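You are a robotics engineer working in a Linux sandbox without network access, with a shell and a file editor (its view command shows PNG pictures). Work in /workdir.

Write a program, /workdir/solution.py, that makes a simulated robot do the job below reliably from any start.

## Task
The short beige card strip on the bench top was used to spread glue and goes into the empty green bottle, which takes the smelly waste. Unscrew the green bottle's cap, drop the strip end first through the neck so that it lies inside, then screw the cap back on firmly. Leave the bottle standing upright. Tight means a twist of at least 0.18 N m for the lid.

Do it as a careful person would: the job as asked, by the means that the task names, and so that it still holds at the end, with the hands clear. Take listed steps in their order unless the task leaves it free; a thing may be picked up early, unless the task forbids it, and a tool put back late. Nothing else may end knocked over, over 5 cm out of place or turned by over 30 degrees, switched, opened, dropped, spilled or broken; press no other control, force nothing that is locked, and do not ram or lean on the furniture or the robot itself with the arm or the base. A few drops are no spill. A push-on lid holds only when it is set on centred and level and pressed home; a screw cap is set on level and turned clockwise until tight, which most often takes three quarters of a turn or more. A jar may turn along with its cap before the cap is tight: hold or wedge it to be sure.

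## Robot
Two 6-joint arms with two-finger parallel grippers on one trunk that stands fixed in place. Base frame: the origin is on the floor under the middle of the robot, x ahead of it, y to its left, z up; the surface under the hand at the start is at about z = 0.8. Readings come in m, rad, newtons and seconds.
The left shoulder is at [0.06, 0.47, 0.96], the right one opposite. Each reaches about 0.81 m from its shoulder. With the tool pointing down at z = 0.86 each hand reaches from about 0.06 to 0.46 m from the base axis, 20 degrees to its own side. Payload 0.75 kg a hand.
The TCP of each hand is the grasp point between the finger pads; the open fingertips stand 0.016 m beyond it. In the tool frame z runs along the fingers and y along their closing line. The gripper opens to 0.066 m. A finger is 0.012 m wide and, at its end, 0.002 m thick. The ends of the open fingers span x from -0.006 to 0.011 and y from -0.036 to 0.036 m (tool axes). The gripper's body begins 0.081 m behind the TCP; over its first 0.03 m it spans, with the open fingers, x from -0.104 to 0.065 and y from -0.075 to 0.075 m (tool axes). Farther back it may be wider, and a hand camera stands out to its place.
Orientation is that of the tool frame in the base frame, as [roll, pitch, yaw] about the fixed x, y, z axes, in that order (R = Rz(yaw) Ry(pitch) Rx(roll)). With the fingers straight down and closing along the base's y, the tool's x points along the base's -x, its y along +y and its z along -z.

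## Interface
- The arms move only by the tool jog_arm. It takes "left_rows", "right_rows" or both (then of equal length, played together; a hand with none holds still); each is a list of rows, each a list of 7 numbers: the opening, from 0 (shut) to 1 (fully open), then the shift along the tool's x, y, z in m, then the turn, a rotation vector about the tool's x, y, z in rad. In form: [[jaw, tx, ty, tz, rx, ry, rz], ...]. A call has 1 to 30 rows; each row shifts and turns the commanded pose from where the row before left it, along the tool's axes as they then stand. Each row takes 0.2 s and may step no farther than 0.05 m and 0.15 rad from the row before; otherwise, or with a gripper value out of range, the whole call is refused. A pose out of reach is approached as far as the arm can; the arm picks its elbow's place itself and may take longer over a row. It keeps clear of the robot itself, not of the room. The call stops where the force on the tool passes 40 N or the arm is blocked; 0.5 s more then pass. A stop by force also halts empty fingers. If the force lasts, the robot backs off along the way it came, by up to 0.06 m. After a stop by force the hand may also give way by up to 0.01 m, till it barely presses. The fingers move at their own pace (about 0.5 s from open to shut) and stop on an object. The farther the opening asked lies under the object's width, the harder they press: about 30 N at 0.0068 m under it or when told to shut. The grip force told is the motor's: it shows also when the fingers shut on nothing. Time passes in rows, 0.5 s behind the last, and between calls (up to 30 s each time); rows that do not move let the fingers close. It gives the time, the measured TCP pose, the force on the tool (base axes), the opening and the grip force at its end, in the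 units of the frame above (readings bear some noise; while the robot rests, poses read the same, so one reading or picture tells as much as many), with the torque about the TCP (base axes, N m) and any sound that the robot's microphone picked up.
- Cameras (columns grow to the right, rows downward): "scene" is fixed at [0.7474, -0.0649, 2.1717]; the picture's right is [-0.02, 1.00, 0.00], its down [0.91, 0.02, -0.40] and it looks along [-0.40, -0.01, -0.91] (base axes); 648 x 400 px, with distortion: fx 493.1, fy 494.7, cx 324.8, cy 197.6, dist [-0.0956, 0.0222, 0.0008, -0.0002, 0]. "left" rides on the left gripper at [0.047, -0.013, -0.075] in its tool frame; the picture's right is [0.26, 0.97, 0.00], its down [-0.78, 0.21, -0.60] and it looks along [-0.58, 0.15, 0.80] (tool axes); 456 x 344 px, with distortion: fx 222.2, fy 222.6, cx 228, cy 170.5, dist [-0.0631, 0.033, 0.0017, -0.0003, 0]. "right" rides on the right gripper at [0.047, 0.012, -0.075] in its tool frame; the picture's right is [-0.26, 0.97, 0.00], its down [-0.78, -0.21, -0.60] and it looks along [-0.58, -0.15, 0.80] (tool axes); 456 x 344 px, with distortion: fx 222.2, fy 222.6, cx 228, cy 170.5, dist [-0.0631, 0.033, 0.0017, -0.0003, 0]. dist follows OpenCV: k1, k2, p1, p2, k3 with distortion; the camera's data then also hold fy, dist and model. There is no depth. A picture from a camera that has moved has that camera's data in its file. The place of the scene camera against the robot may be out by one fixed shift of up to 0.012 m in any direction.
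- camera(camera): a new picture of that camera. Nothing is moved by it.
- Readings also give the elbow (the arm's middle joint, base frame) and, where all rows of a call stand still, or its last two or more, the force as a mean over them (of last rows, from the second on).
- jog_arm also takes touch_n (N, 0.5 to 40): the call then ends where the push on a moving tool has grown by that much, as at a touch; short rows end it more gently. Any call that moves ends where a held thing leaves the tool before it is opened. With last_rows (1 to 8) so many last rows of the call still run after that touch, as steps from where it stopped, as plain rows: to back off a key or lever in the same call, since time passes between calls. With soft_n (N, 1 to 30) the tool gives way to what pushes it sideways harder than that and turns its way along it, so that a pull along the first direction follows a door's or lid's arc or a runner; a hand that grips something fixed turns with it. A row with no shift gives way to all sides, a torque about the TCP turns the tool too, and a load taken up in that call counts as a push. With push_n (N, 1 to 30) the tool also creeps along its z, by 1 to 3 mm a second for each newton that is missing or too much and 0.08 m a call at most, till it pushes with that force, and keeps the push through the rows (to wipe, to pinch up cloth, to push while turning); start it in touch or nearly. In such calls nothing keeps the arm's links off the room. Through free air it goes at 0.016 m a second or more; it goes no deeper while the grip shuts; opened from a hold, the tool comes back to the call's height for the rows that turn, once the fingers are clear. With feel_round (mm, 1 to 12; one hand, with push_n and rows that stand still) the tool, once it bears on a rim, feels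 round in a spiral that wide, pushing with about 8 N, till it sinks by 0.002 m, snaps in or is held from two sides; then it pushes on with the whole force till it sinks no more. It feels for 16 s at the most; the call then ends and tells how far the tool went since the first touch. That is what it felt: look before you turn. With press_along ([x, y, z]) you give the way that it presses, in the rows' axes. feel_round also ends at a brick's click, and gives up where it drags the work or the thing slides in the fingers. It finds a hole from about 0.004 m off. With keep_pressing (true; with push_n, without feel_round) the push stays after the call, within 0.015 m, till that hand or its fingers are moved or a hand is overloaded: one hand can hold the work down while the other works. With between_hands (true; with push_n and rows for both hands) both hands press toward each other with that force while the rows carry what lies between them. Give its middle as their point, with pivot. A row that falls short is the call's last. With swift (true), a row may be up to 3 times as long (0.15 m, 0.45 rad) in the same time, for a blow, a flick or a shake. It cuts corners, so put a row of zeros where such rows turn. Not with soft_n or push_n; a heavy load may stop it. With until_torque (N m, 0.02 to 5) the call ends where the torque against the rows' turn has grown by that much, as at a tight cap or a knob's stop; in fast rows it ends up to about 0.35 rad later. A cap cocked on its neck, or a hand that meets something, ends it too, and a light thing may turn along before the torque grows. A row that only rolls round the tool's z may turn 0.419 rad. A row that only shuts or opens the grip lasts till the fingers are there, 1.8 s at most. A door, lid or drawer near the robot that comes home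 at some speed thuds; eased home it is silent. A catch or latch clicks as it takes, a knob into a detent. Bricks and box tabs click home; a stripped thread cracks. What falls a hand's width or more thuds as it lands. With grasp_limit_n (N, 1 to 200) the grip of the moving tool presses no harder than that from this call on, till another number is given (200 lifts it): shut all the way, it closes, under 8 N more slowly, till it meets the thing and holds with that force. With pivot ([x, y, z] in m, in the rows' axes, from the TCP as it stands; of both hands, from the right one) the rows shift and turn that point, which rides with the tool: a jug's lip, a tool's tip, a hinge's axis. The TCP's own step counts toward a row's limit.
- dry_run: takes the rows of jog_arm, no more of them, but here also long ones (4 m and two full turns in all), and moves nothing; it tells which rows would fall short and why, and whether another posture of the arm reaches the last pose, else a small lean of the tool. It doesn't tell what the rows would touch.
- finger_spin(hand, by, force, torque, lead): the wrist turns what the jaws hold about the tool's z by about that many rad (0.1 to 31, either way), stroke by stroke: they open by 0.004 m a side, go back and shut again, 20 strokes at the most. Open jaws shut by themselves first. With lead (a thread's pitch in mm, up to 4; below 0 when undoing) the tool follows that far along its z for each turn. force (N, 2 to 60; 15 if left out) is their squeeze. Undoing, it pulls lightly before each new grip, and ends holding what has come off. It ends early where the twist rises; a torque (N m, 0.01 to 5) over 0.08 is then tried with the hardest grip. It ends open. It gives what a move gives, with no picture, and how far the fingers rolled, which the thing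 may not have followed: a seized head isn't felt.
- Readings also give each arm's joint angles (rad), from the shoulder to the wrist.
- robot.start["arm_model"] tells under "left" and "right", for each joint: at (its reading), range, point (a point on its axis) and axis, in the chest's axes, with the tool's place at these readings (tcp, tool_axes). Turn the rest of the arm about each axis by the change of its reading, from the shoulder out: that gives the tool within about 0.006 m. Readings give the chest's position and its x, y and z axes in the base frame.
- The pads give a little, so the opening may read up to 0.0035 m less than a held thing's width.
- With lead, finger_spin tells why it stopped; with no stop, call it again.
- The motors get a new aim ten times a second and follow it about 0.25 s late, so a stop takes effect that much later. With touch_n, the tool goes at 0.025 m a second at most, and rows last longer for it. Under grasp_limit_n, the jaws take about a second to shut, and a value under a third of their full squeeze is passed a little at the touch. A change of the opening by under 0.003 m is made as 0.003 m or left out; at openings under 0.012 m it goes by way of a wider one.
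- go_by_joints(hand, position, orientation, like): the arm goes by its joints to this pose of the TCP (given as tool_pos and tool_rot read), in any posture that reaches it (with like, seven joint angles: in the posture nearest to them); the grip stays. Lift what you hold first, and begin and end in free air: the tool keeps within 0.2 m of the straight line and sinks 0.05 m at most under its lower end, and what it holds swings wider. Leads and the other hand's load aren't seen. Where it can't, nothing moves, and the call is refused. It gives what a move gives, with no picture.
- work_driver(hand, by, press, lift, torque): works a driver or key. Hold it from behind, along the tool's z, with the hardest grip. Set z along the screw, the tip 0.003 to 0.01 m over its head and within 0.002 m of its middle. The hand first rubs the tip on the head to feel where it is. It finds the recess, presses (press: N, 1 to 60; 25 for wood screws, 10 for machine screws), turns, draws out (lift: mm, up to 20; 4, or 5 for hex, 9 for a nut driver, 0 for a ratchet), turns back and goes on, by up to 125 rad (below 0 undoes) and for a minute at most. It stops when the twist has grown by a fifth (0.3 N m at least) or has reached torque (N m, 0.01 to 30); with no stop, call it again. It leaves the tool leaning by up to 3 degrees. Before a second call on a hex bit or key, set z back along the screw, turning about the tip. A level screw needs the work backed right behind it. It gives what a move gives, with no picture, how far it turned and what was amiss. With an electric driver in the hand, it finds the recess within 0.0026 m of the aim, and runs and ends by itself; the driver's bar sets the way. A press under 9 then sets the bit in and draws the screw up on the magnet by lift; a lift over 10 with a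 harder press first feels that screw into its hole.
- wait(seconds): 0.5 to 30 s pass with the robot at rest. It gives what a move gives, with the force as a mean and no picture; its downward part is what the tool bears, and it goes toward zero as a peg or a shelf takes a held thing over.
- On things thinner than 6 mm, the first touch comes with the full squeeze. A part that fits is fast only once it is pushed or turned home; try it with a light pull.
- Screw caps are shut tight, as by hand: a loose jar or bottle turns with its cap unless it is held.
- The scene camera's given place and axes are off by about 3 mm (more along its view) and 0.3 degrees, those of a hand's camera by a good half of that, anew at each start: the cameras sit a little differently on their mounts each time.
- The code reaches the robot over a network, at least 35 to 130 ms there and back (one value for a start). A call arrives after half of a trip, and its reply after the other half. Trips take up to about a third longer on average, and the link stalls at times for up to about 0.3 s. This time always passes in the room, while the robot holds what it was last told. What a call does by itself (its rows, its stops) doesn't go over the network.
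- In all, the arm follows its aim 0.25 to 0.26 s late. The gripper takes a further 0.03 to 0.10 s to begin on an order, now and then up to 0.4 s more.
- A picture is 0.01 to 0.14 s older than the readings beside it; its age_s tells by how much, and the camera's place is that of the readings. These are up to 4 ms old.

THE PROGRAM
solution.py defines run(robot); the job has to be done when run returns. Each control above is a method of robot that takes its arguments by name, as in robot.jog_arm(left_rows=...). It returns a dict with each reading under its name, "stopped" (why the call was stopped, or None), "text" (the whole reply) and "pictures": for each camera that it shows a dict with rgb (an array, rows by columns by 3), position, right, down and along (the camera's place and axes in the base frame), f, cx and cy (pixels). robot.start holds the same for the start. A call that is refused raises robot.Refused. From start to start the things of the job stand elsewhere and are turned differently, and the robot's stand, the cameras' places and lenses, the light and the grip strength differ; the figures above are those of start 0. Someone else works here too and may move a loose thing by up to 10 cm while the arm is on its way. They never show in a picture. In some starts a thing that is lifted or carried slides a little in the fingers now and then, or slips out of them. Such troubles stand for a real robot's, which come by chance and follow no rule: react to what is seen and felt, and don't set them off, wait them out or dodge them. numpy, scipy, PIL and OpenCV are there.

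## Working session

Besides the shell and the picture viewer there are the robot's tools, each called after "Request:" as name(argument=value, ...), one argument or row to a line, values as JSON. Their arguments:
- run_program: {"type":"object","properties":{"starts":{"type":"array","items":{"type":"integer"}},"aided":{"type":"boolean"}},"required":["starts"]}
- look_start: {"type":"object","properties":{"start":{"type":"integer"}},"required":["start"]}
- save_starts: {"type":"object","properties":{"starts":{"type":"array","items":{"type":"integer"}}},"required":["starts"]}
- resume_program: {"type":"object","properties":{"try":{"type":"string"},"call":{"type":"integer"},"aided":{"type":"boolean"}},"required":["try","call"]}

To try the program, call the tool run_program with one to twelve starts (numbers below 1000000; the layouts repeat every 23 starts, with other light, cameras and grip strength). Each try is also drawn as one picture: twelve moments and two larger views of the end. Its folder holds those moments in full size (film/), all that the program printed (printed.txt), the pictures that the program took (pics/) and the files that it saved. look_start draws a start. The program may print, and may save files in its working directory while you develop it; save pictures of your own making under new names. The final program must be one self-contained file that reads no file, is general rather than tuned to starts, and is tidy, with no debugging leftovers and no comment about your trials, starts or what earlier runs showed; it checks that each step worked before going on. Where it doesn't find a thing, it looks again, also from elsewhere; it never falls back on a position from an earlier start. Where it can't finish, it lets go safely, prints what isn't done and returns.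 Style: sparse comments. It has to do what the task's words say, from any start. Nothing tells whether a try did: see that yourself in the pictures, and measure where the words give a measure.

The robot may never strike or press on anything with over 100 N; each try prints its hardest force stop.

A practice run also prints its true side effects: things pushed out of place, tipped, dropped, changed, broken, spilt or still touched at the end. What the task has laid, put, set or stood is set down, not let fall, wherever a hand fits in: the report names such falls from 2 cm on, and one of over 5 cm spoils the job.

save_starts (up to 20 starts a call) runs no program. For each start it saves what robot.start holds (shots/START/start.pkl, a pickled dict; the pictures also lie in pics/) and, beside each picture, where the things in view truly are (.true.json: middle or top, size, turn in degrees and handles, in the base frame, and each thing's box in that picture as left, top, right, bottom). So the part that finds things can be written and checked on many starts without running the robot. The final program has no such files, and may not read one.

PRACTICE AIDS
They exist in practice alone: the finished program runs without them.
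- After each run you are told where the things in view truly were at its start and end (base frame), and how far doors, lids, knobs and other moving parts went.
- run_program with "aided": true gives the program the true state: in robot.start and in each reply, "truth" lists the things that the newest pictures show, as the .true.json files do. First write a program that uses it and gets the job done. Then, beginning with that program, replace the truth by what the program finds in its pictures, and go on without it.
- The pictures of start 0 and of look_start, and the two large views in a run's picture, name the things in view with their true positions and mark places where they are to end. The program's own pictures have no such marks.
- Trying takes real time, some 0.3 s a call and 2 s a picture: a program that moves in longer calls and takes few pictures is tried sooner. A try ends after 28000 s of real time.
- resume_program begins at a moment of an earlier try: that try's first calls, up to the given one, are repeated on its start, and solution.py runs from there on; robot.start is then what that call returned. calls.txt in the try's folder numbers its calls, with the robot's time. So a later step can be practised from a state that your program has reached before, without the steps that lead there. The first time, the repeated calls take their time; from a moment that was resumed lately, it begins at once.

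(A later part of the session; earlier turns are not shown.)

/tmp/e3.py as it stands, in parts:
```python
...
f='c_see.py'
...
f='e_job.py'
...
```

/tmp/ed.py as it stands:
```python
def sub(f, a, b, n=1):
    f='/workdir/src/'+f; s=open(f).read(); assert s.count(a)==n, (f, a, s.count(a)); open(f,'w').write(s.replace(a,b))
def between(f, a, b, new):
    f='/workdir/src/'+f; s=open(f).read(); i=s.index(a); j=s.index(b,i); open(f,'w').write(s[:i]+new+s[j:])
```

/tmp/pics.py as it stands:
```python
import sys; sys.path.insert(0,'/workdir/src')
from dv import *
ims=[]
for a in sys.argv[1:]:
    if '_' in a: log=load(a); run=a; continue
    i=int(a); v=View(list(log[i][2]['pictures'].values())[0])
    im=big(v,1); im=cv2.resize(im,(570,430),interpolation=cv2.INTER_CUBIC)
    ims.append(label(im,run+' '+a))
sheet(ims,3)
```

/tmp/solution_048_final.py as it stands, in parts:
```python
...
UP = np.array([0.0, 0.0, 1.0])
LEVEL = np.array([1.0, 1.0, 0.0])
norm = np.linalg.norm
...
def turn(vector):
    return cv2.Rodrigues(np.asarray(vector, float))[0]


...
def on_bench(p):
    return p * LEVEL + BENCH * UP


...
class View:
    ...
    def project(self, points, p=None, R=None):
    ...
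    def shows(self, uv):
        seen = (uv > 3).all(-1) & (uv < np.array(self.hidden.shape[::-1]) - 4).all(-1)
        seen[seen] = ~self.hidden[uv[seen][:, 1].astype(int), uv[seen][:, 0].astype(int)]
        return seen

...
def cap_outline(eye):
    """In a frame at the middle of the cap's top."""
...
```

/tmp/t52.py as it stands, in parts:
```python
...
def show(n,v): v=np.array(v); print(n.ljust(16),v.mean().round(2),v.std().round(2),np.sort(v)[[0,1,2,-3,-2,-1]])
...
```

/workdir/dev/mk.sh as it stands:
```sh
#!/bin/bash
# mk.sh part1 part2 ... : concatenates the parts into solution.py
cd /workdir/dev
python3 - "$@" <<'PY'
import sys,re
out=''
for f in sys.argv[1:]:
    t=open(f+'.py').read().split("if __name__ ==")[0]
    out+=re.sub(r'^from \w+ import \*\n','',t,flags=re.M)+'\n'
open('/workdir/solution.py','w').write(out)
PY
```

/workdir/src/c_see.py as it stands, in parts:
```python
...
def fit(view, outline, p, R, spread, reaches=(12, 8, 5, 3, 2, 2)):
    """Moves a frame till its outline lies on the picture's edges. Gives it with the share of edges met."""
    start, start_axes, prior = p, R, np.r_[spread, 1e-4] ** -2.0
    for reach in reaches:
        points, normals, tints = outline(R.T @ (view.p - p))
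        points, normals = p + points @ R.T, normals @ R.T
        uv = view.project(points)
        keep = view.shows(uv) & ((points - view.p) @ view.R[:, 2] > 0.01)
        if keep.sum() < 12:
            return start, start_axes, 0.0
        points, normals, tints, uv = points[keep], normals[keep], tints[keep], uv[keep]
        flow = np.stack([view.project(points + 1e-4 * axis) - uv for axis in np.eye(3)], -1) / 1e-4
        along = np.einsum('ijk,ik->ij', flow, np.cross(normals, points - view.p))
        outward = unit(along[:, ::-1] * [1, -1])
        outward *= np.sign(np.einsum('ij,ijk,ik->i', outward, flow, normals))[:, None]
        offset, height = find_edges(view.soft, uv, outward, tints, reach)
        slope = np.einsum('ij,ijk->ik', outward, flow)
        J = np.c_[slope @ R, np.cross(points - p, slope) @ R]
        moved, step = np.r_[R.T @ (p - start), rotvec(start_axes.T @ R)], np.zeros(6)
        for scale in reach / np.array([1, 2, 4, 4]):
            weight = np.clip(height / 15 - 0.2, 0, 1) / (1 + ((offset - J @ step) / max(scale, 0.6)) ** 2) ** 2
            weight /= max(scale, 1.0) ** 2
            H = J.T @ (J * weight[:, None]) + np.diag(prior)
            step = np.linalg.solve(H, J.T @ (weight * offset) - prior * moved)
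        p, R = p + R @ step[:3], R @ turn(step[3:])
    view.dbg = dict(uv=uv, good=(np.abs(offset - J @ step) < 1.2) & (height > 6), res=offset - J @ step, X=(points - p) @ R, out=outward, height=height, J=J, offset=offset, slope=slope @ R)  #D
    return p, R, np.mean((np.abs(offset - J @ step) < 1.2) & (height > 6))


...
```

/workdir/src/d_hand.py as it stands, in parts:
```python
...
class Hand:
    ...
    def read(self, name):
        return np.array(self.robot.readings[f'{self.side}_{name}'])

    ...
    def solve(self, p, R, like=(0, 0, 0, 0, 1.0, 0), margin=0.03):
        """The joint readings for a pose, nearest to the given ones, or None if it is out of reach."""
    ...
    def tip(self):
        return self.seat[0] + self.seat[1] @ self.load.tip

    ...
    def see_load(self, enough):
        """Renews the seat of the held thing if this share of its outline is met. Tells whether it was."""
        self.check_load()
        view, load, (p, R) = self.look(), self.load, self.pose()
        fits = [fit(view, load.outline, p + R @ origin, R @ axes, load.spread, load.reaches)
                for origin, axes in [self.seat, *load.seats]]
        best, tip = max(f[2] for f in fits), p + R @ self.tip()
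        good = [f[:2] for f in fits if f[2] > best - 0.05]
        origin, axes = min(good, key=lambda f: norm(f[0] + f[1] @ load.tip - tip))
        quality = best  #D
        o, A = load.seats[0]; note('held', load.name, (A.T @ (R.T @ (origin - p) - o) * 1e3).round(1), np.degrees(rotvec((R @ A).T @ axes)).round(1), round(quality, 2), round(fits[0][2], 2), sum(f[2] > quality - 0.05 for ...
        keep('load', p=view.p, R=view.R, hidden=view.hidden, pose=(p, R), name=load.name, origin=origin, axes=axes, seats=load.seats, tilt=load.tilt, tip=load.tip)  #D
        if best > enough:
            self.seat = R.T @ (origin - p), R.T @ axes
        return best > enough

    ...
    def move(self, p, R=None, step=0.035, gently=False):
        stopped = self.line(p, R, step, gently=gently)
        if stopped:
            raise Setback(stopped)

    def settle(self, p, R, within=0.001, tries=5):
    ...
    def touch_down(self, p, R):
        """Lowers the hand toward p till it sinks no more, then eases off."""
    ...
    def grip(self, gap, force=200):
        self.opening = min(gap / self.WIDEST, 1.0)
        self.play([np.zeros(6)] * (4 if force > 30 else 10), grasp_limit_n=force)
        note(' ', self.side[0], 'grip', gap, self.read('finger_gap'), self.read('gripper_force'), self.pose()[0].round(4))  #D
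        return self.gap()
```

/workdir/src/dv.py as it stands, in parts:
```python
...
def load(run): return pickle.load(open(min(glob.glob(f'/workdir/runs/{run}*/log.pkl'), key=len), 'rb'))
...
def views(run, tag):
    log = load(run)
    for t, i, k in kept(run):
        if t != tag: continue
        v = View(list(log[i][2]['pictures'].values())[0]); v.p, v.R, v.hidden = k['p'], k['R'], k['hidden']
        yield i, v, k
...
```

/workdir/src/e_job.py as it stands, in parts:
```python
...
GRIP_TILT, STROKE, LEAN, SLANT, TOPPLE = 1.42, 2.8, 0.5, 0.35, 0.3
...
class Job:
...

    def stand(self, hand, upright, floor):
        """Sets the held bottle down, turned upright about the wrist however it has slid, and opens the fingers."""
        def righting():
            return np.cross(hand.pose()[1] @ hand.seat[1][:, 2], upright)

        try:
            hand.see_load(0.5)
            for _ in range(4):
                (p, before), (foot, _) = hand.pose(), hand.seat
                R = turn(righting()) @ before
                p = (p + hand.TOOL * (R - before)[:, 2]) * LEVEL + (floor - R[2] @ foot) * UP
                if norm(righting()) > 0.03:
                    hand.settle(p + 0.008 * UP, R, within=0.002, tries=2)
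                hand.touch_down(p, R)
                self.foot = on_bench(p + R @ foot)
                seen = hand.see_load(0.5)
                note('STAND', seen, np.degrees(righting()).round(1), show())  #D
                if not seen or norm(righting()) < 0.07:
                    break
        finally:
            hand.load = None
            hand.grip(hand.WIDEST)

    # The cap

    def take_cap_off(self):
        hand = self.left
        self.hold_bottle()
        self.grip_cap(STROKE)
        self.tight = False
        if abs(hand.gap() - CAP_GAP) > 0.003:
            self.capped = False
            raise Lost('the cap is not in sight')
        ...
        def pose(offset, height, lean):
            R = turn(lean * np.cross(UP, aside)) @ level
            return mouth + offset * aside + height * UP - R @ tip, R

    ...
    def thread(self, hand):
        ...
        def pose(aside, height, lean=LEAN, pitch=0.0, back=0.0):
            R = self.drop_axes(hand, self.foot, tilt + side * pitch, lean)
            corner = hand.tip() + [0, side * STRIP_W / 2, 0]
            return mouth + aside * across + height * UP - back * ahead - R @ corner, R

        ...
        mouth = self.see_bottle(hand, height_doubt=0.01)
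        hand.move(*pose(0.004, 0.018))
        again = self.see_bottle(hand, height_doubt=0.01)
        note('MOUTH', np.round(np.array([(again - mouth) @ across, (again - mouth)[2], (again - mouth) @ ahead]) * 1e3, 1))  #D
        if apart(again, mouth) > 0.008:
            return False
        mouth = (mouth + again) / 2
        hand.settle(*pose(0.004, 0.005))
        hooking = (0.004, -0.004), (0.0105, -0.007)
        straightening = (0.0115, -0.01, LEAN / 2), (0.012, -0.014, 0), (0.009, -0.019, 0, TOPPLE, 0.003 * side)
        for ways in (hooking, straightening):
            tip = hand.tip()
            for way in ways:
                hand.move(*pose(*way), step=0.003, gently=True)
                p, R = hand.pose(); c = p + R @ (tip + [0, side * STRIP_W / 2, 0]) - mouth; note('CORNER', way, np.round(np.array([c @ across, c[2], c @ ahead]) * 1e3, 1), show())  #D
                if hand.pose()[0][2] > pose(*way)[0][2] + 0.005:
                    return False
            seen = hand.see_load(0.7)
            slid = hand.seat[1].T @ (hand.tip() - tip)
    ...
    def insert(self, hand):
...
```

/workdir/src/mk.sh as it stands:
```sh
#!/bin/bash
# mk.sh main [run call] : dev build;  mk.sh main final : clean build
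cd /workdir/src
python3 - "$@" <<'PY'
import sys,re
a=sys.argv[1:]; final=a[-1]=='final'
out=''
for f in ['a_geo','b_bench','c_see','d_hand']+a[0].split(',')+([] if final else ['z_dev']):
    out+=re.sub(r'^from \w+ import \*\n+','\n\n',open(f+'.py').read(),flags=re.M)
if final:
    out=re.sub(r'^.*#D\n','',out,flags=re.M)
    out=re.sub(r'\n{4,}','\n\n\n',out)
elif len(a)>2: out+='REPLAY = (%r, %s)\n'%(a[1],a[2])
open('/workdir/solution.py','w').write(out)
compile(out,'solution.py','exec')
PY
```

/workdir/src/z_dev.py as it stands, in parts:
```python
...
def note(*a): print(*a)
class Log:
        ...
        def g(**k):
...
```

```bash
cd /workdir && cat src/dv.py; cat > /tmp/t50.py <<'E'
import sys,glob,os; sys.path.insert(0,'/workdir/src')
from dv import *
from e_job import *
from collections import defaultdict
N=defaultdict(list)
for run in sorted(glob.glob('/workdir/runs/057*')+glob.glob('/workdir/runs/048*')):
    run=os.path.basename(run)
    try:
        for i,v,k in views(run,'load'):
            if k['name']=='cap': out=cap_outline
            elif k['name']=='bottle': out=partial(bottle_outline,capped=True)
            else: out=partial(strip_outline,free=k['tip'][2])
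            p,R=k['origin'],k['axes']
            pts=out(R.T@(v.p-p))[0]; pts=p+pts@R.T
            n=(v.shows(v.project(pts))&((pts-v.p)@v.R[:,2]>0.01)).sum()
            N[k['name']].append((int(n),run,i))
        for i,v,k in views(run,'cap'):
            p=k['top']; pts=p+cap_outline(v.p-p)[0]
            N['loose'].append((int(v.shows(v.project(pts)).sum()),run,i))
    except Exception as e: print(run,e)
for k,v in N.items(): v.sort(); print(k,len(v),[a[0] for a in v[:25]],v[:3],np.median([a[0] for a in v]))
E
python3 /tmp/t50.py
```

```text
import pickle, json, sys, glob, builtins
builtins.note = print
from d_hand import *
np.set_printoptions(suppress=True, linewidth=200)
def load(run): return pickle.load(open(min(glob.glob(f'/workdir/runs/{run}*/log.pkl'), key=len), 'rb'))
def kept(run): return pickle.load(open(min(glob.glob(f'/workdir/runs/{run}*/kept.pkl'), key=len), 'rb'))
def reading(log, i): return [x[2] for x in log[:i + 1] if 'left_tool_pos' in x[2]][-1]
def tool(o, side): return np.array(o[side + '_tool_pos']), Rotation.from_euler('xyz', o[side + '_tool_rot']).as_matrix()
def big(v, s=2, gamma=0.8): return cv2.resize(((v.rgb[..., ::-1] / 255) ** gamma * 255).astype(np.uint8), None, fx=s, fy=s, interpolation=cv2.INTER_CUBIC)
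def px(u, s): return tuple(np.round((u + .5) * s - .5).astype(int).tolist())
def draw(v, s=2):
    im = big(v, s)
    for u, g in zip(v.dbg['uv'], v.dbg['good']): cv2.circle(im, px(u, s), 1, (255, 0, 255) if g else (0, 0, 255), -1)
    return im
def sheet(ims, cols, out='/tmp/m.png'):
    ims = list(ims)
    while len(ims) % cols: ims.append(ims[0] * 0)
    cv2.imwrite(out, np.vstack([np.hstack(ims[i:i + cols]) for i in range(0, len(ims), cols)]))
def views(run, tag):
    log = load(run)
    for t, i, k in kept(run):
        if t != tag: continue
        v = View(list(log[i][2]['pictures'].values())[0]); v.p, v.R, v.hidden = k['p'], k['R'], k['hidden']
        yield i, v, k
def label(im, text):
    cv2.putText(im, text, (5, 20), 0, 0.6, (0, 255, 255), 2); return im
bottle 121 [20, 23, 51, 105, 106, 107, 107, 108, 108, 108, 109, 109, 109, 109, 109, 110, 110, 110, 110, 110, 111, 111, 111, 111, 111] [(20, '057_start146', 177), (23, '057_start146', 171), (51, '057_start146', 165)] 118.0
strip 72 [65, 68, 68, 68, 69, 69, 69, 70, 70, 70, 71, 71, 72, 72, 72, 73, 73, 73, 73, 73, 73, 73, 73, 74, 74] [(65, '048_start138', 105), (68, '048_start133', 131), (68, '048_start138', 93)] 76.0
cap 48 [55, 55, 55, 55, 55, 56, 56, 56, 57, 57, 57, 57, 57, 57, 57, 57, 57, 58, 58, 58, 58, 58, 58, 58, 59] [(55, '048_start132', 187), (55, '057_start139', 178), (55, '057_start140', 189)] 58.5
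loose 48 [97, 97, 97, 97, 97, 97, 97, 97, 97, 97, 97, 97, 97, 97, 97, 98, 98, 98, 98, 98, 98, 98, 98, 98, 98] [(97, '048_start129', 132), (97, '048_start131', 172), (97, '048_start132', 168)] 98.0
```

```bash
cd /workdir && awk '/===== put_back/{f=1} f' runs/057_start146/out.txt | cut -c1-230 | head -70; grep -h STAND runs/048*/out.txt runs/057*/out.txt | cut -c1-60 | awk '{print $2,$3,$4,$5,$6}' | sort | uniq -c | sort -rn | head -50 | column -c 200
```

```text
===== put_back 0
  room [0.03 0.03 0.03 0.03]
  l t311 [0.2693 0.4488 1.1319] err [-0.7 -1.2  1.9] [-0.3 -0.5 -0. ] F [9.9 0.3 6. ] gap 0.066 q [-0.1 -0.5  1.8 -0.   1.9 -0.1]
  r grip 0 0.0545 31.7 [0.3035 0.0846 0.8944]
  #161 pic right tle [0.3, 0.08, 0.902] 138 0 rip [0.3, 0.08, 0.812] -66 15 lid [0.3, 0.081, 0.999] 143 0
held bottle [-2.1  1.   4.5] [-0.3  0.1 -0. ] 0.76 0.67 7
  r t316 [0.3034 0.0842 0.9127] err [-0.1 -0.5  4.3] [ 0.5 -0.2  0. ] F [  4.9  12.5 -10.3] gap 0.0545 q [ 1.2  0.6  1.9  0.  -0.8 -0. ]
  r t317 [0.3036 0.0846 0.9097] err [ 0.1 -0.1  1.3] [-0.1  0.1  0.1] F [ -5.9 -13.1   5.5] gap 0.0545 q [ 1.2  0.6  1.9  0.  -0.8 -0. ]
  r t320 [0.3549 0.1564 0.9102] err [-0.6 -0.5  1.7] [ 0.4 -0.   0.1] F [ -7.5 -17.2   5.2] gap 0.0519 q [ 1.2  0.8  1.4  0.  -0.6 -0. ]
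  #165 pic right tle [0.345, 0.141, 0.904] 137 12 rip [0.351, 0.158, 0.816] -69 8 lid [0.338, 0.122, 0.999] 141 12
held bottle [ 4.9  3.2 -7.1] [  0.8 -11.3   0.1] 0.88 0.22 5
  r t324 [0.3526 0.1457 0.9104] err [ 0.8 -1.  -2.1] [-0.4 -0.1 -0.2] F [-1.3  1.2 -8.3] gap 0.0509 q [ 1.2  0.7  1.4  0.1 -0.3 -0.2]
  r t325 [0.3524 0.1469 0.91  ] err [0.6 0.2 2.6] [ 0.3  0.1 -0.1] F [ -6.9 -13.8   6.2] gap 0.0509 q [ 1.2  0.7  1.4  0.1 -0.3 -0.1]
  nudge [-0.     -0.     -0.0025] [0.3528 0.1476 0.9102] [-5.  -9.5  7.2]
  nudge [-0.     -0.     -0.0025] [0.353  0.148  0.9102] [ -6.3 -14.    8. ]
  nudge [0.     0.     0.0078] [0.3531 0.148  0.9102] [-3.1 -7.7  1.3]
  #171 pic right tle [0.34, 0.128, 0.904] 135 11 rip [0.35, 0.142, 0.815] -71 10 lid [0.331, 0.113, 0.999] 140 11
held bottle [-51.    2.2  12.2] [-0.6 15.   0. ] 0.74 0.3 1
STAND True [22.8 -9.6  0.1] tle [0.34, 0.128, 0.904] 135 11 rip [0.35, 0.142, 0.815] -71 10 lid [0.331, 0.113, 0.999] 140 11
  r t333 [0.3558 0.1583 0.9134] err [-1.   0.4  8.1] [-0.3 -0.3  0.3] F [ -6.4 -12.6   9.2] gap 0.0509 q [ 1.2  0.9  1.4  0.  -0.9 -0. ]
  r t334 [0.3572 0.1584 0.9128] err [0.5 0.6 7.5] [ 1.1 -0.3 -0. ] F [ -6.1 -12.3  12.2] gap 0.0509 q [ 1.2  0.9  1.4  0.  -0.9 -0. ]
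  r t336 [0.3581 0.1607 0.9126] err [ 1.3  2.9 12.3] [ 1.3 -0.5  0. ] F [ -6.3 -11.   16.3] gap 0.0509 q [ 1.2  0.9  1.4  0.  -0.9 -0. ]
  nudge [-0.     -0.     -0.0025] [0.3582 0.1607 0.9125] [-6.8 -9.6 16.9]
  nudge [0.    0.    0.012] [0.3579 0.1597 0.9119] [4.2 9.7 4.1]
  #177 pic right tle [0.347, 0.143, 0.895] 138 38 rip [0.371, 0.192, 0.824] -70 27 lid [0.321, 0.089, 0.972] 142 38
held bottle [-53.7   2.1  13. ] [-0.7 16.4  0. ] 0.6 0.6 3
STAND True [ 0.9 -0.5  0. ] tle [0.347, 0.143, 0.895] 138 38 rip [0.371, 0.192, 0.824] -70 27 lid [0.321, 0.089, 0.972] 142 38
  r grip 0.066 0.0659 0.1 [0.3578 0.1593 0.9122]
Setback in put_back: the bottle slid in the fingers
===== put_back 1
  r grip 0.066 0.0659 0.0 [0.3578 0.1593 0.9121]
  r t347 [0.3168 0.0755 0.8931] err [ -2.6  -2.4 -19. ] [ 0.4 -0.3  0.4] F [  5.3  12.1 -11.5] gap 0.0659 q [ 1.2  0.8  1.8  0.  -1.2 -0. ]
  room [0.022 0.005 0.008 0.025]
SOUND heard: thud
  r t352 [ 0.168  -0.2519  1.5766] err [-5.9 -9.9  2.9] [ 1.1 -0.5 -0.1] F [ 0.   1.3 -6.5] gap 0.0659 q [ 1.2 -0.3  1.5  0.  -1.2 -0. ]
  r t358 [ 0.3368 -0.4445  1.1749] err [-0.7 -1.4 -0.7] [-0.5  0.3 -0.2] F [ -9.1   0.9 -11.9] gap 0.0659 q [ 0.1 -0.3  1.5 -0.   1.8  0.1]
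  r t360 [ 0.2685 -0.4494  1.1297] err [-1.5  0.6 -0.3] [ 0.2 -0.5 -0.2] F [8.5 2.1 9.1] gap 0.0659 q [ 0.1 -0.5  1.8 -0.   1.8  0.1]
  #184 pic scene tle [0.333, -0.025, 0.829] -169 90 lid [0.352, -0.12, 0.829] -169 90
scene bottle [0.315 0.035 0.8  ] 0.95
  r grip 0.066 0.0659 0.0 [ 0.2684 -0.4494  1.1295]
  room [0.03 0.03 0.03 0.03]
  r t366 [ 0.2101 -0.1815  1.0387] err [ 3.2 -2.2 -1.3] [-0.4  0.3 -0.1] F [1.5 1.1 6.8] gap 0.0659 q [ 1.1 -0.2  1.8 -0.   1.3 -0. ]
  #187 pic right tle [0.333, -0.025, 0.829] -169 90 lid [0.352, -0.12, 0.829] -169 90
right level innov [ 0.  -0.2  0.8] [-0.  -0.1  0.1] chi 1 [-0.6  0.2  0.   0.2  2.2  0.7] [ 6.6 -1.   2.5]
bottle [0.1777 0.0156 0.8   ] 0.0 [0.3163 0.0433 0.8   ] [0.3164 0.0432 1.003 ] [ 0.  0. -0.] [0.   0.09] 276
Setback in put_back: the bottle is not where it was
===== put_back 2
  room [0.03 0.03 0.03 0.03]
  r t374 [ 0.2684 -0.4487  1.1307] err [-1.6  1.3  0.7] [ 0.1 -0.3 -0.1] F [ 1.5  1.5 -7.6] gap 0.0659 q [ 0.1 -0.5  1.8 -0.   1.8  0.1]
  #189 pic scene tle [0.333, -0.025, 0.829] -169 90 lid [0.352, -0.12, 0.829] -169 90
scene bottle [0.315 0.035 0.8  ] 0.96
  r grip 0.066 0.0659 0.1 [ 0.2685 -0.4489  1.1313]
  room [0.03 0.03 0.03 0.03]
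  r t380 [ 0.2063 -0.1812  1.0401] err [-0.6 -1.9  0.1] [-0.2  0.3  0. ] F [1.9 0.2 6.8] gap 0.0659 q [ 1.1 -0.2  1.8 -0.   1.3  0. ]
  #192 pic right tle [0.333, -0.025, 0.829] -169 90 lid [0.352, -0.12, 0.829] -169 90
right level innov [ 0.  -0.3  0.3] [ 0.  -0.1  0. ] chi 0 [-0.6  0.2  0.   0.2  2.2  0.7] [ 6.6 -1.2  2.5]
bottle [0.1776 0.0436 0.8   ] 0.0 [0.3056 0.0195 0.8007] [0.3065 0.0194 1.0037] [0.  0.2 0. ] [0.   0.16] 276
Setback in put_back: the bottle is not where it was
===== put_back 3
  room [0.03 0.03 0.03 0.03]
  r t388 [ 0.2695 -0.4484  1.1274] err [-0.5  1.6 -2.6] [ 0.2 -0.1  0.3] F [ 1.4  1.7 -7.2] gap 0.0659 q [ 0.1 -0.5  1.8 -0.   1.8  0.1]
  #194 pic scene tle [0.333, -0.025, 0.829] -169 90 lid [0.352, -0.12, 0.829] -169 90
scene bottle [0.315 0.035 0.8  ] 0.96
  r grip 0.066 0.0659 0.1 [ 0.2695 -0.4484  1.1278]
  room [0.03 0.03 0.03 0.03]
  r t394 [ 0.2095 -0.18    1.0406] err [ 2.6 -0.8  0.6] [-0.1  0.4 -0.2] F [ 1.4 -0.4  7.3] gap 0.0659 q [ 1.1 -0.2  1.8  0.   1.3 -0. ]
  #197 pic right tle [0.333, -0.025, 0.829] -169 90 lid [0.352, -0.12, 0.829] -169 90
right level innov [ 0.1 -0.3  0.3] [0. 0. 0.] chi 0 [-0.6  0.2  0.   0.2  2.2  0.7] [ 6.6 -1.3  2.6]
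bottle [0.1775 0.0157 0.8   ] 0.0 [0.3067 0.0199 0.8013] [0.3077 0.0198 1.0043] [0.  0.3 0. ] [0.   0.14] 275
Setback in put_back: the bottle is not where it wasbash: column: command not found
```

```bash
cd /workdir && cat /tmp/t44.py; python3 /tmp/t44.py 048 057 2>&1 | cut -c1-200
```

```text
import sys,glob,re,numpy as np
rows=[]
for f in sorted(sum([glob.glob('/workdir/runs/%s_*/out.txt'%a) for a in sys.argv[1:]],[])):
    cur=[]
    for l in open(f,errors='ignore'):
        m=re.match(r'CORNER \(([^)]*)\) \[([^\]]*)\] tle \[([^\]]*)\] \S+ (\S+) rip \[([^\]]*)\]',l)
        if m:
            w=eval('('+m[1]+')'); c=np.array(m[2].split(),float); b=eval(m[3]); s=eval(m[5]); lean=w[2] if len(w)>2 else 0.5
            z=(s[2]-1.003)*1e3-25*np.cos(lean)-9*np.sin(lean)
            if w[0]==0.004: cur=[]; rows.append((f[14:-8],cur))
            cur.append((c[1],z,int(m[4])))
for n,c in rows: print(n,' | '.join('%5.1f %5.1f %d'%x for x in c))
for k in range(5):
    a=np.array([c[k] for n,c in rows if len(c)>k]); print(k,a.mean(0).round(1),a.std(0).round(1),a.min(0).round(1),a.max(0).round(1))
048_start128  -2.9  -3.3 0 |  -7.7  -8.3 1 |  -9.5 -10.4 1 | -14.9 -16.0 0 | -18.5 -20.0 0
048_start129  -2.9  -5.3 0 |  -6.1  -8.3 1 |  -9.1 -11.4 1 | -16.1 -19.0 0 | -19.0 -22.0 0
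048_start130  -5.5  -9.3 1 |  -5.5  -9.3 1 |  -6.4 -10.4 1 | -18.8 -23.0 0 | -17.8 -22.0 0
048_start131  -5.8  -7.3 0 |  -6.9  -8.3 1 |  -9.5 -11.4 1 | -14.5 -16.0 0 | -18.9 -21.0 0
048_start132  -4.4  -4.3 0 |  -7.9  -8.3 1 | -10.8 -10.4 1 | -13.0 -13.0 0 | -17.6 -17.0 0
048_start133  -3.3  -2.3 0 |  -7.7  -6.3 1 |  -8.0  -7.4 1 | -14.4 -14.0 1 | -18.1 -18.0 0
048_start134  -3.2  -4.3 0 |  -6.9  -8.3 1 |  -8.7 -11.4 1 | -14.5 -17.0 0 | -19.5 -22.0 0
048_start135  -0.6  -3.3 0 |  -6.1  -9.3 1 |  -7.5 -10.4 1 | -18.6 -20.0 1 | -20.3 -22.0 0
048_start136  -4.3  -3.3 0 |  -8.2  -7.3 1 |  -7.7  -6.4 1 | -13.4 -12.0 0 | -22.0 -21.0 0
048_start137  -4.3  -6.3 0 |  -7.0  -8.3 1 | -10.0 -11.4 1 | -14.0 -15.0 1 | -18.4 -20.0 0
048_start138  -4.3  -6.3 0 |  -4.9  -7.3 2 |  -9.3 -11.4 1 | -15.9 -19.0 1 | -19.1 -22.0 0
048_start500012  -3.6  -2.3 0 |  -7.3  -5.3 1 |  -9.1  -6.4 2 | -13.5 -11.0 1 | -19.0 -17.0 0
057_start139  -4.7  -3.3 0 |  -6.2  -4.3 1 |  -7.2  -8.4 1 | -15.0 -16.0 1
057_start140  -6.5  -6.3 0 |  -3.3  -2.3 1 | -13.1 -12.4 1 | -14.6 -14.0 1
057_start141  -0.8  -7.3 1
057_start142  -3.8  -7.3 0 |  -5.2  -8.3 1 |  -7.1 -11.4 1 | -19.9 -24.0 0
057_start143  -3.3  -2.3 0 |  -6.9  -6.3 1 | -10.9 -11.4 1 | -15.4 -17.0 1
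057_start144  -2.8  -3.3 0 |  -5.3  -6.3 0 | -10.9  -9.4 1 | -15.1 -14.0 0
057_start145  -4.3  -8.3 1 |  -6.1  -9.3 0 |  -6.5 -10.4 0 | -17.5 -22.0 0
057_start146  -4.8  -3.3 0 |  -6.3  -5.3 1 |  -9.1  -7.4 1 | -14.0 -13.0 1
057_start147  -1.7  -4.3 0 |  -5.9  -8.3 0 |  -9.4 -11.4 2 | -17.1 -19.0 1
057_start148  -5.7  -8.3 0 |  -5.8  -8.3 2 |  -7.7 -10.4 1 | -15.7 -18.0 0
057_start149  -2.6  -6.3 0 |  -5.5  -8.3 0
057_start149  -3.5  -3.3 0 |  -6.2  -6.3 1 |  -9.2  -8.4 1 | -14.5 -14.0 0
057_start159  -3.6  -1.3 0 |  -9.0  -6.3 1 |  -7.3  -5.4 1 | -15.3 -13.0 0
0 [-3.7 -4.9  0.1] [1.4 2.2 0.3] [-6.5 -9.3  0. ] [-0.6 -1.3  1. ]
1 [-6.4 -7.2  0.9] [1.2 1.7 0.5] [-9.  -9.3  0. ] [-3.3 -2.3  2. ]
2 [-8.9 -9.8  1. ] [1.6 2.  0.4] [-13.1 -12.4   0. ] [-6.4 -5.4  2. ]
3 [-15.5 -16.5   0.4] [1.8 3.5 0.5] [-19.9 -24.    0. ] [-13. -11.   1.]
4 [-19.  -20.3   0. ] [1.1 1.9 0. ] [-22. -22.   0.] [-17.6 -17.    0. ]
```

```bash
cd /workdir/src && cat > /tmp/e60.py <<'E'
import sys; sys.path.insert(0,'/tmp')
from ed import *
sub('c_see.py',"    return p, R, np.mean((np.abs(offset - J @ step) < 1.2) & (height > 6))",
 "    return p, R, np.sum((np.abs(offset - J @ step) < 1.2) & (height > 6)) / max(len(uv), 48)")
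sub('d_hand.py',"""        best, tip = max(f[2] for f in fits), p + R @ self.tip()
        good = [f[:2] for f in fits if f[2] > best - 0.05]
        origin, axes = min(good, key=lambda f: norm(f[0] + f[1] @ load.tip - tip))
""","""        best = max(f[2] for f in fits)
        good = [f[:2] for f in fits if f[2] > best - 0.05]
        origin, axes = min(good, key=lambda f: norm(f[0] - p - R @ self.seat[0]))
""")
sub('e_job.py',"""        hooking = (0.004, -0.004), (0.0105, -0.007)
        straightening = (0.0115, -0.01, LEAN / 2), (0.012, -0.014, 0), (0.009, -0.019, 0, TOPPLE, 0.003 * side)
""","""        hooking = (0.004, -0.004), (0.0105, -0.006)
        straightening = (0.0115, -0.0085, LEAN / 2), (0.012, -0.013, 0), (0.009, -0.019, 0, TOPPLE, 0.003 * side)
""")
between('e_job.py',"    def stand(self","    # The cap\n",'''    def stand(self, hand, upright, floor):
        """Sets the held bottle down upright, however it has slid, and opens the fingers."""
        def righting():
            return np.cross(hand.pose()[1] @ hand.seat[1][:, 2], upright)

        try:
            hand.see_load(0.5)
            for _ in range(4):
                (now, before), (foot, _) = hand.pose(), hand.seat
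                R = turn(righting()) @ before
                for pivot in np.linspace(foot, -hand.TOOL * UP, 4):
                    p = (now + (before - R) @ pivot) * LEVEL + (floor - R[2] @ foot) * UP
                    if hand.solve(p, R) is not None:
                        break
                if norm(righting()) > 0.05:
                    hand.move(now + 0.008 * UP, step=0.004)
                if norm(righting()) > 0.03:
                    hand.settle(p + 0.008 * UP, R, within=0.002, tries=2)
                hand.touch_down(p, R)
                self.foot = on_bench(p + R @ foot)
                seen = hand.see_load(0.5)
                note('STAND', seen, np.degrees(righting()).round(1), show())  #D
                if not seen or norm(righting()) < 0.07:
                    break
        finally:
            hand.load = None
            hand.grip(hand.WIDEST)

''')
E
python3 /tmp/e60.py; grep -n "" /workdir/runs/057_start146/calls.txt | sed -n 158,170p | cut -c1-150; ./mk.sh e_job 057_start146 164
```

```text
158:158 309.8 s jog_arm
159:159 311.2 s jog_arm
160:160 312.6 s jog_arm
161:161 312.6 s camera
162:162 316.0 s jog_arm
163:163 317.2 s jog_arm
164:164 319.9 s jog_arm
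165:165 320.0 s camera
166:166 323.9 s jog_arm
167:167 325.0 s jog_arm
168:168 326.2 s jog_arm
169:169 327.4 s jog_arm
170:170 328.9 s jog_arm
```

Request:
resume_program(
  try="057_start146",
  call=164,
  aided=true,
)

```text
start 146: the program ran to its end; ended at 421 s after 26 calls; force stops 0; side effects: thinner bottle tipped; thinner bottle was pushed out of place; picture: runs/058_start146/film.png
truly, at the start (base frame, m): thinner bottle middle [0.353, 0.153, 0.901], turned 138.0 degrees; card strip middle [0.47, 0.105, 0.801], turned 108.0 degrees; lid middle [0.353, 0.153, 0.998], turned 138.0 degrees; lasting margin middle [0.571, -0.348, 0.9], its own corners [[0.64, -0.32, 0.887], [0.522, -0.319, 0.914], [0.522, -0.372, 0.914], [0.64, -0.387, 0.887]], 44% lying open
truly, at the end (base frame, m): thinner bottle middle [0.382, -0.036, 0.829], turned 12.0 degrees; lasting margin middle [0.571, -0.348, 0.9], its own corners [[0.64, -0.32, 0.887], [0.522, -0.319, 0.914], [0.522, -0.372, 0.914], [0.64, -0.387, 0.887]], 44% lying open; bench stove knob middle [0.55, 0.358, 0.858], turned to 0.0 degrees (shut 0.0, open 150.0); lasting margin middle [0.571, -0.202, 0.901], its own corners [[0.64, -0.163, 0.887], [0.522, -0.178, 0.915], [0.522, -0.231, 0.916], [0.64, -0.23, 0.887]], 49% lying open
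truly, parts that move: bench stove knob turns from 0 (shut) to 150 (open) degrees: 0 at the start, 0 to 0 on the way, 0 at the end; pincer handle turns from 0 (shut) to 42 (open) degrees: 10 at the start, 10 to 10 on the way, 10 at the end
SOUND heard: thud
 TURNED 240.0 [0.41 0.13 0.34] [-0.08 -0.07 -0.24] tle [0.3, 0.08, 0.902] 138 0 rip [0.301, 0.08, 0.812] -66 15 lid [0.3, 0.081, 0.999] 143 0
 Setback in put_back: the bottle slid in the fingers
 SOUND heard: thud
 Setback in put_back: no upright green bottle is in sight
 Not done: the bottle is not known to stand in its place
```

```bash
cd /workdir && awk '/--- live/{f=1} f' runs/058_start146/out.txt | cut -c1-230 | head -40; python3 /tmp/pics.py 058_start146 161 165 $(grep -o '#[0-9]* pic right' runs/058_start146/out.txt | tail -8 | head -3| tr -d '#' | cut -d' ' -f1)
```

```text
--- live ---
  r t320 [0.3549 0.1564 0.9102] err [-0.6 -0.5  1.7] [ 0.4 -0.   0.1] F [ -7.5 -17.2   5.2] gap 0.0519 q [ 1.2  0.8  1.4  0.  -0.6 -0. ]
  #165 pic right tle [0.347, 0.142, 0.904] 136 12 rip [0.353, 0.158, 0.816] -69 8 lid [0.34, 0.123, 0.999] 141 12
held bottle [ 6.4  1.4 -7.2] [  0.7 -11.3   0.2] 0.85 0.28 4
  r t354 [0.3563 0.1556 0.9164] err [ 1.4 -0.8 -1.8] [-0.3 -0.  -0. ] F [ 5.5 15.8 -9.3] gap 0.05 q [ 1.2  0.8  1.4  0.  -0.5 -0. ]
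  r t355 [0.3635 0.175  0.913 ] err [ 1.6 -1.1  0.2] [-0.2 -0.  -0.3] F [ -9.6 -18.9   2.9] gap 0.05 q [ 1.2  0.8  1.2  0.2 -0.2 -0.3]
  r t356 [0.3626 0.1772 0.9132] err [0.7 1.1 5.5] [ 0.2 -0.3  0.1] F [ -5.2 -16.9   7.1] gap 0.05 q [ 1.2  0.8  1.2  0.2 -0.2 -0.2]
  nudge [-0.     -0.     -0.0025] [0.3626 0.1777 0.9132] [ -7.9 -14.3   7.5]
  nudge [0.    0.    0.008] [0.3625 0.1778 0.9133] [-3.5 -8.7  1.1]
  #171 pic right tle [0.348, 0.154, 0.904] 135 15 rip [0.36, 0.173, 0.817] -71 10 lid [0.336, 0.133, 0.997] 139 15
held bottle [19.   3.5 -9.8] [  1.2 -23.5   0.3] 0.5 0.23 1
STAND False [-0.4  0.4 -0. ] tle [0.348, 0.154, 0.904] 135 15 rip [0.36, 0.173, 0.817] -71 10 lid [0.336, 0.133, 0.997] 139 15
  r grip 0.066 0.066 0.0 [0.3613 0.1785 0.9132]
Setback in put_back: the bottle slid in the fingers
===== put_back 1
  r grip 0.066 0.066 0.1 [0.3612 0.1785 0.913 ]
  r t366 [0.3223 0.0956 0.9126] err [-0.4 -1.5 -0.4] [-0.1 -0.  -0.5] F [ 7.5 15.4 -7.4] gap 0.066 q [ 1.2  0.6  1.7  0.1 -0.4 -0.1]
  room [0.03 0.03 0.03 0.03]
SOUND heard: thud
  r t368 [0.4039 0.0083 0.9558] err [ 133.9  458.3 -174.2] [ 27.5 -52.1  49.4] F [ 8.1 11.2 -5.4] gap 0.066 q [ 1.   0.4  1.8 -0.  -0.   0. ]
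  #176 pic scene tle [0.378, -0.037, 0.83] 8 91 lid [0.4, -0.132, 0.829] -1 91
scene bottle [ 0.3831 -0.1187  0.8   ] 0.64
  room [0.03 0.03 0.03 0.03]
  l t374 [0.4067 0.3644 1.097 ] err [ 2.5  0.8 -3. ] [ 0.1  0.6 -0.1] F [-13.1   4.9  -6.4] gap 0.066 q [-0.3  0.   1.4 -0.   1.7  0. ]
  #178 pic left tle [0.382, -0.036, 0.829] 12 90 lid [0.404, -0.131, 0.829] 11 90
left level innov [-0.5  1.7 -0.2] [ 0.2 -0.1 -0. ] chi 2 [-0.4  0.2 -0.4  0.4 -2.2 -0.4] [-3.4  3.3  2. ]
scene bottle [0.3658 0.0633 0.8   ] 0.11
  room [0.03 0.03 0.03 0.03]
  l t380 [0.3105 0.2123 1.0998] err [-0.6  0.5 -0.2] [-0.   0.  -0.4] F [ 8.7 -6.9  3.3] gap 0.066 q [-0.8  0.   1.4 -0.   1.7  0. ]
  #180 pic left tle [0.382, -0.036, 0.829] 12 90 lid [0.404, -0.131, 0.829] 11 90
left level innov [-0.2 -0.8  0.2] [0.  0.1 0.1] chi 1 [-0.4  0.2 -0.4  0.4 -2.2 -0.4] [-3.4  3.2  2.1]
scene bottle [0.3483 0.0637 0.8   ] 0.53
  room [0.03 0.03 0.03 0.03]
  l t387 [0.192  0.1347 1.1059] err [1.4 0.2 5.9] [-1.1 -0.5  0.3] F [-1.7  5.5 -7.4] gap 0.066 q [-1.2  0.   1.4 -0.   1.7  0. ]
  #182 pic left tle [0.382, -0.036, 0.829] 12 90 lid [0.404, -0.131, 0.829] 11 90
left level innov [ 0.2 -0.2  0.8] [-0.2  0.2  0. ] chi 1 [-0.4  0.2 -0.4  0.3 -2.2 -0.4] [-3.4  3.3  2.2]
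scene bottle [0.3424 0.0456 0.8   ] 0.56
  room [0.03 0.03 0.03 0.03]
  l t396 [0.2683 0.4459 1.131 ] err [-1.7 -4.1  1. ] [ 0.7 -0.3 -0.1] F [ 7.9 -2.5  5.7] gap 0.066 q [-0.1 -0.5  1.8  0.   1.9 -0.1]
  room [0.03 0.03 0.03 0.03]
```

View /tmp/m.png

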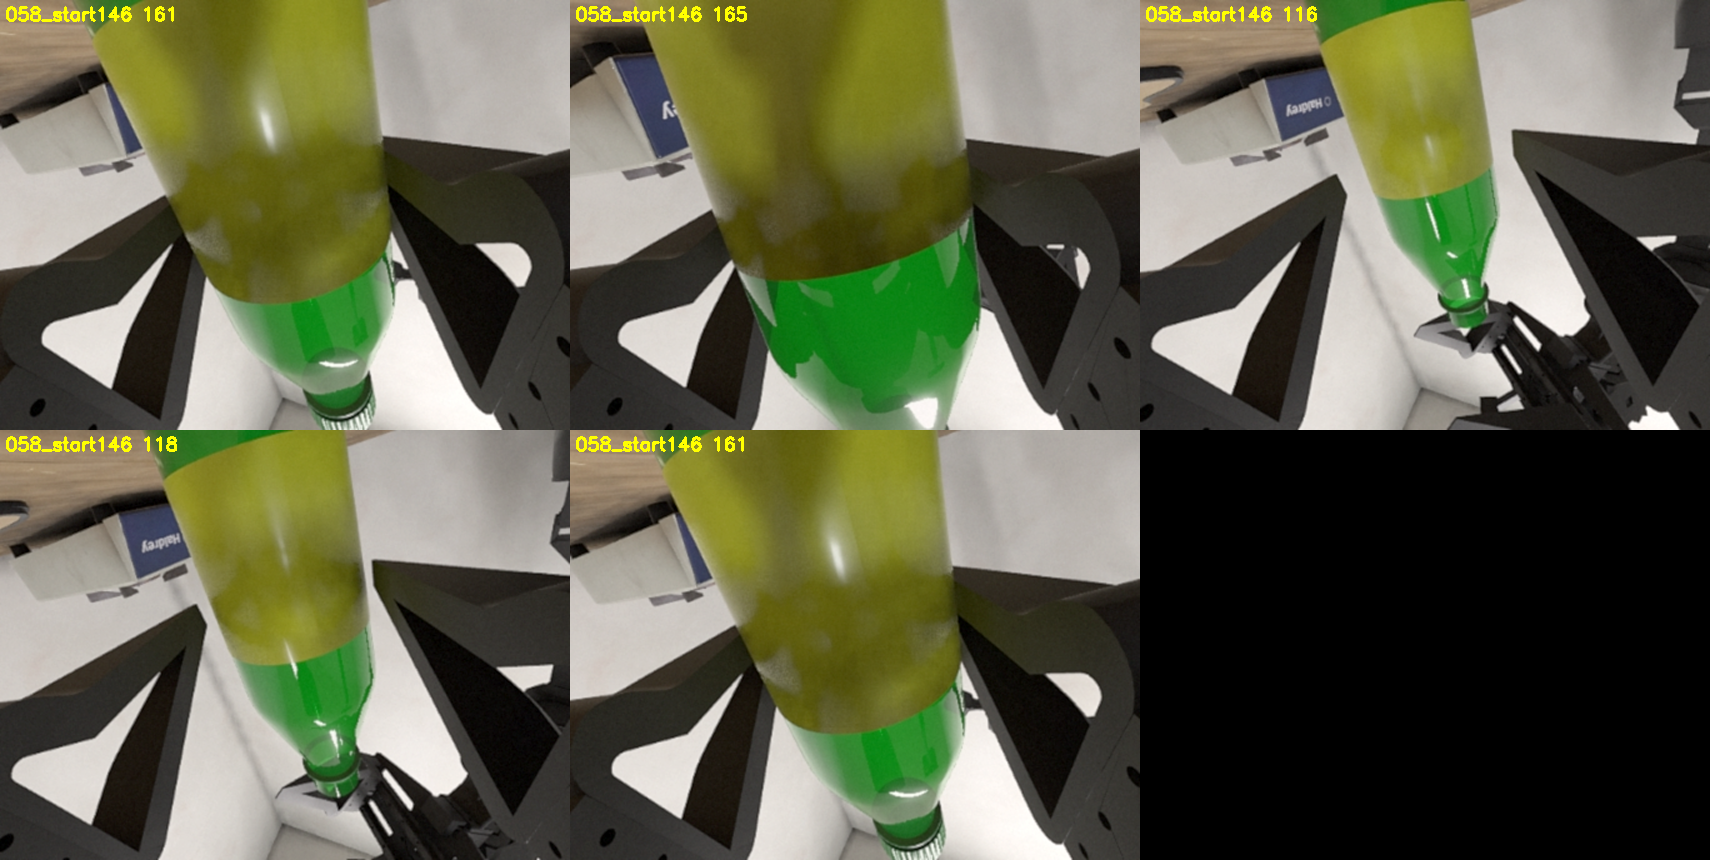

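```bash
cd /workdir && cat > /tmp/t51.py <<'E'
import glob,re,numpy as np
for f in sorted(glob.glob('/workdir/runs/*/out.txt')):
    L=open(f,errors='ignore').read().split('\n')
    hits=[]
    for i,l in enumerate(L):
        m=re.match(r'held bottle \[([^\]]*)\] \[([^\]]*)\] (\S+)',l)
        if m:
            a=np.array(m[1].split(),float); b=np.array(m[2].split(),float)
            if abs(a[0])>7 or abs(b[1])>3 or a[2]<-5: hits.append(i)
    if hits:
        print(f[14:-8])
        for i in hits[:6]:
            side=re.search(r'pic (\w+)',L[i-1]); g=[re.search(r'gap (\S+)',x) for x in L[max(0,i-8):i]]; g=[x[1] for x in g if x]
            print('   ',L[i][12:62],'|',L[i-1].strip()[:52],'gap',g[-1:] )
E
python3 /tmp/t51.py; ls runs | grep -c .; cat runs/*/out.txt | grep -c '^STAND'
```

```text
035_start28
    [59.1  1.  15.2] [  0.7 -18.3   0. ] 0.82 0.81 18 | #28 pic left tle [0.296, 0.161, 0.902] -93 0 rip [0. gap ['0.0316']
    [49.   0.7 12.9] [  0.6 -15.4   0. ] 0.88 0.87 16 | #37 pic left tle [0.235, 0.239, 0.903] -94 18 rip [0 gap ['0.0316']
035_start44
    [70.7  1.  17.3] [  0.2 -21.3   0. ] 0.9 0.78 2 | #26 pic left tle [0.297, 0.072, 0.902] 67 1 rip [0.4 gap ['0.0308']
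    [63.3  0.6 15.9] [  0.2 -19.4   0. ] 0.8 0.76 17 | #226 pic left tle [0.284, 0.089, 0.902] 61 0 lid [0. gap ['0.0501']
    [53.1  0.2 12.8] [  0.  -16.4  -0. ] 0.9 0.9 6 | #230 pic left tle [0.452, 0.208, 0.911] 87 1 lid [0. gap ['0.0308']
    [63.3  0.3 16. ] [  0.2 -19.4   0. ] 0.91 0.83 5 | #250 pic left tle [0.508, 0.121, 0.905] 85 19 lid [0 gap []
    [50.8  0.5 12.5] [  0.2 -15.7   0. ] 0.9 0.78 4 | #258 pic left tle [0.424, 0.181, 0.903] 85 8 lid [0. gap ['0.0308']
    [54.5  0.4 12.8] [ -0.5 -16.8  -0.1] 0.86 0.8 7 | #287 pic left tle [0.454, 0.207, 0.902] 92 1 lid [0. gap ['0.0311']
036_start24
    [-0.3  0.5 -5.2] [-0.1  0.2 -0. ] 0.77 0.77 10 | #20 pic right tle [0.467, 0.113, 0.902] -170 0 rip [ gap ['0.0659']
    [-0.1  0.2 -5.1] [-0.1 -0.2 -0.1] 0.81 0.81 15 | #24 pic right tle [0.318, 0.146, 0.917] -158 0 rip [ gap ['0.0568']
    [-0.3  0.6 -5.3] [-0.1  0.3 -0.1] 0.81 0.78 13 | #32 pic right tle [0.317, 0.147, 0.902] -158 0 rip [ gap ['0.0568']
    [-0.6 -1.4 -5.3] [-0.4 -0.   0.1] 0.81 0.8 11 | #91 pic right tle [0.317, 0.147, 0.902] -158 0 rip [ gap ['0.0659']
    [-0.8 -1.4 -5.7] [-0.4 -0.  -0. ] 0.82 0.81 13 | #95 pic right tle [0.293, 0.125, 0.915] -156 0 rip [ gap ['0.0568']
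    [-0.6 -1.7 -5.8] [-0.4 -0.   0.1] 0.78 0.78 13 | #102 pic right tle [0.292, 0.127, 0.902] -157 1 rip  gap ['0.0568']
036_start6
    [  4.6  -4.7 -10. ] [-1.6 -6.  -0.1] 0.87 0.32 5 | #25 pic right tle [0.248, 0.135, 0.903] -179 7 rip [ gap ['0.0536']
    [  3.2  -4.7 -10.3] [-1.6 -5.4 -0.1] 0.87 0.87 5 | #33 pic right tle [0.244, 0.131, 0.901] -178 0 rip [ gap ['0.0536']
037_start24
    [-1.1  0.3 -5.2] [-0.1  0.3  0. ] 0.76 0.75 11 | #20 pic right tle [0.467, 0.112, 0.902] -170 0 rip [ gap ['0.0659']
    [  0.7   0.7 -10.2] [ 0.1 -0.9  0. ] 0.75 0.77 13 | #24 pic right tle [0.316, 0.147, 0.912] -159 2 rip [ gap ['0.0568']
    [  0.6   0.3 -10.2] [ 0.1 -0.8  0. ] 0.76 0.76 12 | #31 pic right tle [0.315, 0.146, 0.902] -159 0 rip [ gap ['0.0568']
    [-0.4  0.4 -5.8] [-0.5  0.1 -0. ] 0.79 0.79 10 | #110 pic right tle [0.314, 0.147, 0.901] -158 0 rip  gap ['0.0659']
    [-0.5  0.4 -5.7] [-0.5  0.1 -0. ] 0.82 0.82 12 | #114 pic right tle [0.292, 0.108, 0.916] -158 0 rip  gap ['0.0568']
    [-0.8  0.5 -5.7] [-0.5  0.5 -0.1] 0.79 0.8 12 | #121 pic right tle [0.291, 0.109, 0.901] -158 0 rip  gap ['0.0568']
039_start100
    [ 7.1  3.2 -4.6] [  0.8 -12.5   0. ] 0.87 0.39 5 | #25 pic right tle [0.294, 0.062, 0.906] 144 12 rip [ gap ['0.0524']
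    [ 6.   3.2 -5.2] [  0.6 -12.1   0.1] 0.96 0.78 2 | #33 pic right tle [0.291, 0.053, 0.901] 143 0 rip [0 gap ['0.0524']
040_start106
    [ 2.8 -0.3  2.6] [ 0.7 -3.2 -0. ] 0.84 0.34 13 | #272 pic right tle [0.464, 0.053, 0.917] 141 4 rip [ gap ['0.0553']
    [ 2.7 -0.3  2.6] [ 0.7 -3.3 -0.1] 0.83 0.8 12 | #280 pic right tle [0.463, 0.052, 0.902] 141 0 rip [ gap ['0.0553']
040_start114
    [-3.4 -0.2 -7.4] [-0.5  1.1  0.1] 0.72 0.72 8 | #25 pic right tle [0.318, 0.132, 0.902] -47 2 rip [0 gap ['0.0542']
    [-3.6  0.  -7.5] [-0.5  1.3 -0. ] 0.72 0.72 8 | #31 pic right tle [0.314, 0.134, 0.902] -46 1 rip [0 gap ['0.0542']
    [  5.1   1.3 -12.2] [-0.3 -2.5 -0. ] 0.7 0.48 4 | #195 pic right tle [0.466, 0.124, 0.903] -58 4 rip [ gap ['0.055']
    [  6.5   1.1 -15.1] [-0.6 -3.6 -0. ] 0.78 0.78 7 | #203 pic right tle [0.465, 0.123, 0.902] -58 1 rip [ gap ['0.055']
040_start117
    [-9.6 -1.7 -2. ] [0.2 1.6 0. ] 0.8 0.8 10 | #207 pic right tle [0.298, 0.16, 0.902] -44 1 lid [0 gap ['0.0658']
    [-9.7 -1.1 -2.2] [0.3 1.6 0. ] 0.79 0.78 11 | #211 pic right tle [0.385, 0.193, 0.915] -49 1 lid [ gap ['0.0562']
    [-9.7 -1.5 -2.4] [0.3 1.6 0. ] 0.8 0.8 12 | #218 pic right tle [0.387, 0.195, 0.902] -49 1 lid [ gap ['0.0562']
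044_start121
    [ 7.5  2.6 -8.2] [-0.1 -8.6 -0. ] 0.79 0.45 8 | #24 pic right tle [0.243, 0.137, 0.904] -179 9 rip [ gap ['0.0534']
    [ 6.5  2.3 -8.1] [-0.2 -8.1 -0. ] 0.83 0.83 3 | #32 pic right tle [0.24, 0.132, 0.902] -179 1 rip [0 gap ['0.0534']
044_start123
    [ 22.2  -3.  -12. ] [ -0.8 -16.8  -0.1] 0.8 0.19 3 | #27 pic right tle [0.299, 0.075, 0.903] 142 17 rip [ gap ['0.0548']
    [ 21.9  -3.1 -12.4] [ -1.  -16.7  -0.2] 0.9 0.9 4 | #34 pic right tle [0.289, 0.06, 0.902] 142 0 rip [0. gap ['0.0548']
046_start500012
    [-7.1  0.8  1.4] [ 0.2  1.7 -0. ] 0.83 0.81 10 | #259 pic right tle [0.345, 0.21, 0.902] 61 1 rip [0. gap ['0.0562']
057_start146
    [ 4.9  3.2 -7.1] [  0.8 -11.3   0.1] 0.88 0.22 5 | #165 pic right tle [0.345, 0.141, 0.904] 137 12 rip  gap ['0.0519']
    [-51.    2.2  12.2] [-0.6 15.   0. ] 0.74 0.3 1 | #171 pic right tle [0.34, 0.128, 0.904] 135 11 rip [ gap ['0.0509']
    [-53.7   2.1  13. ] [-0.7 16.4  0. ] 0.6 0.6 3 | #177 pic right tle [0.347, 0.143, 0.895] 138 38 rip  gap ['0.0509']
058_start146
    [ 6.4  1.4 -7.2] [  0.7 -11.3   0.2] 0.85 0.28 4 | #165 pic right tle [0.347, 0.142, 0.904] 136 12 rip  gap ['0.0519']
    [19.   3.5 -9.8] [  1.2 -23.5   0.3] 0.5 0.23 1 | #171 pic right tle [0.348, 0.154, 0.904] 135 15 rip  gap ['0.05']
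157
167
```

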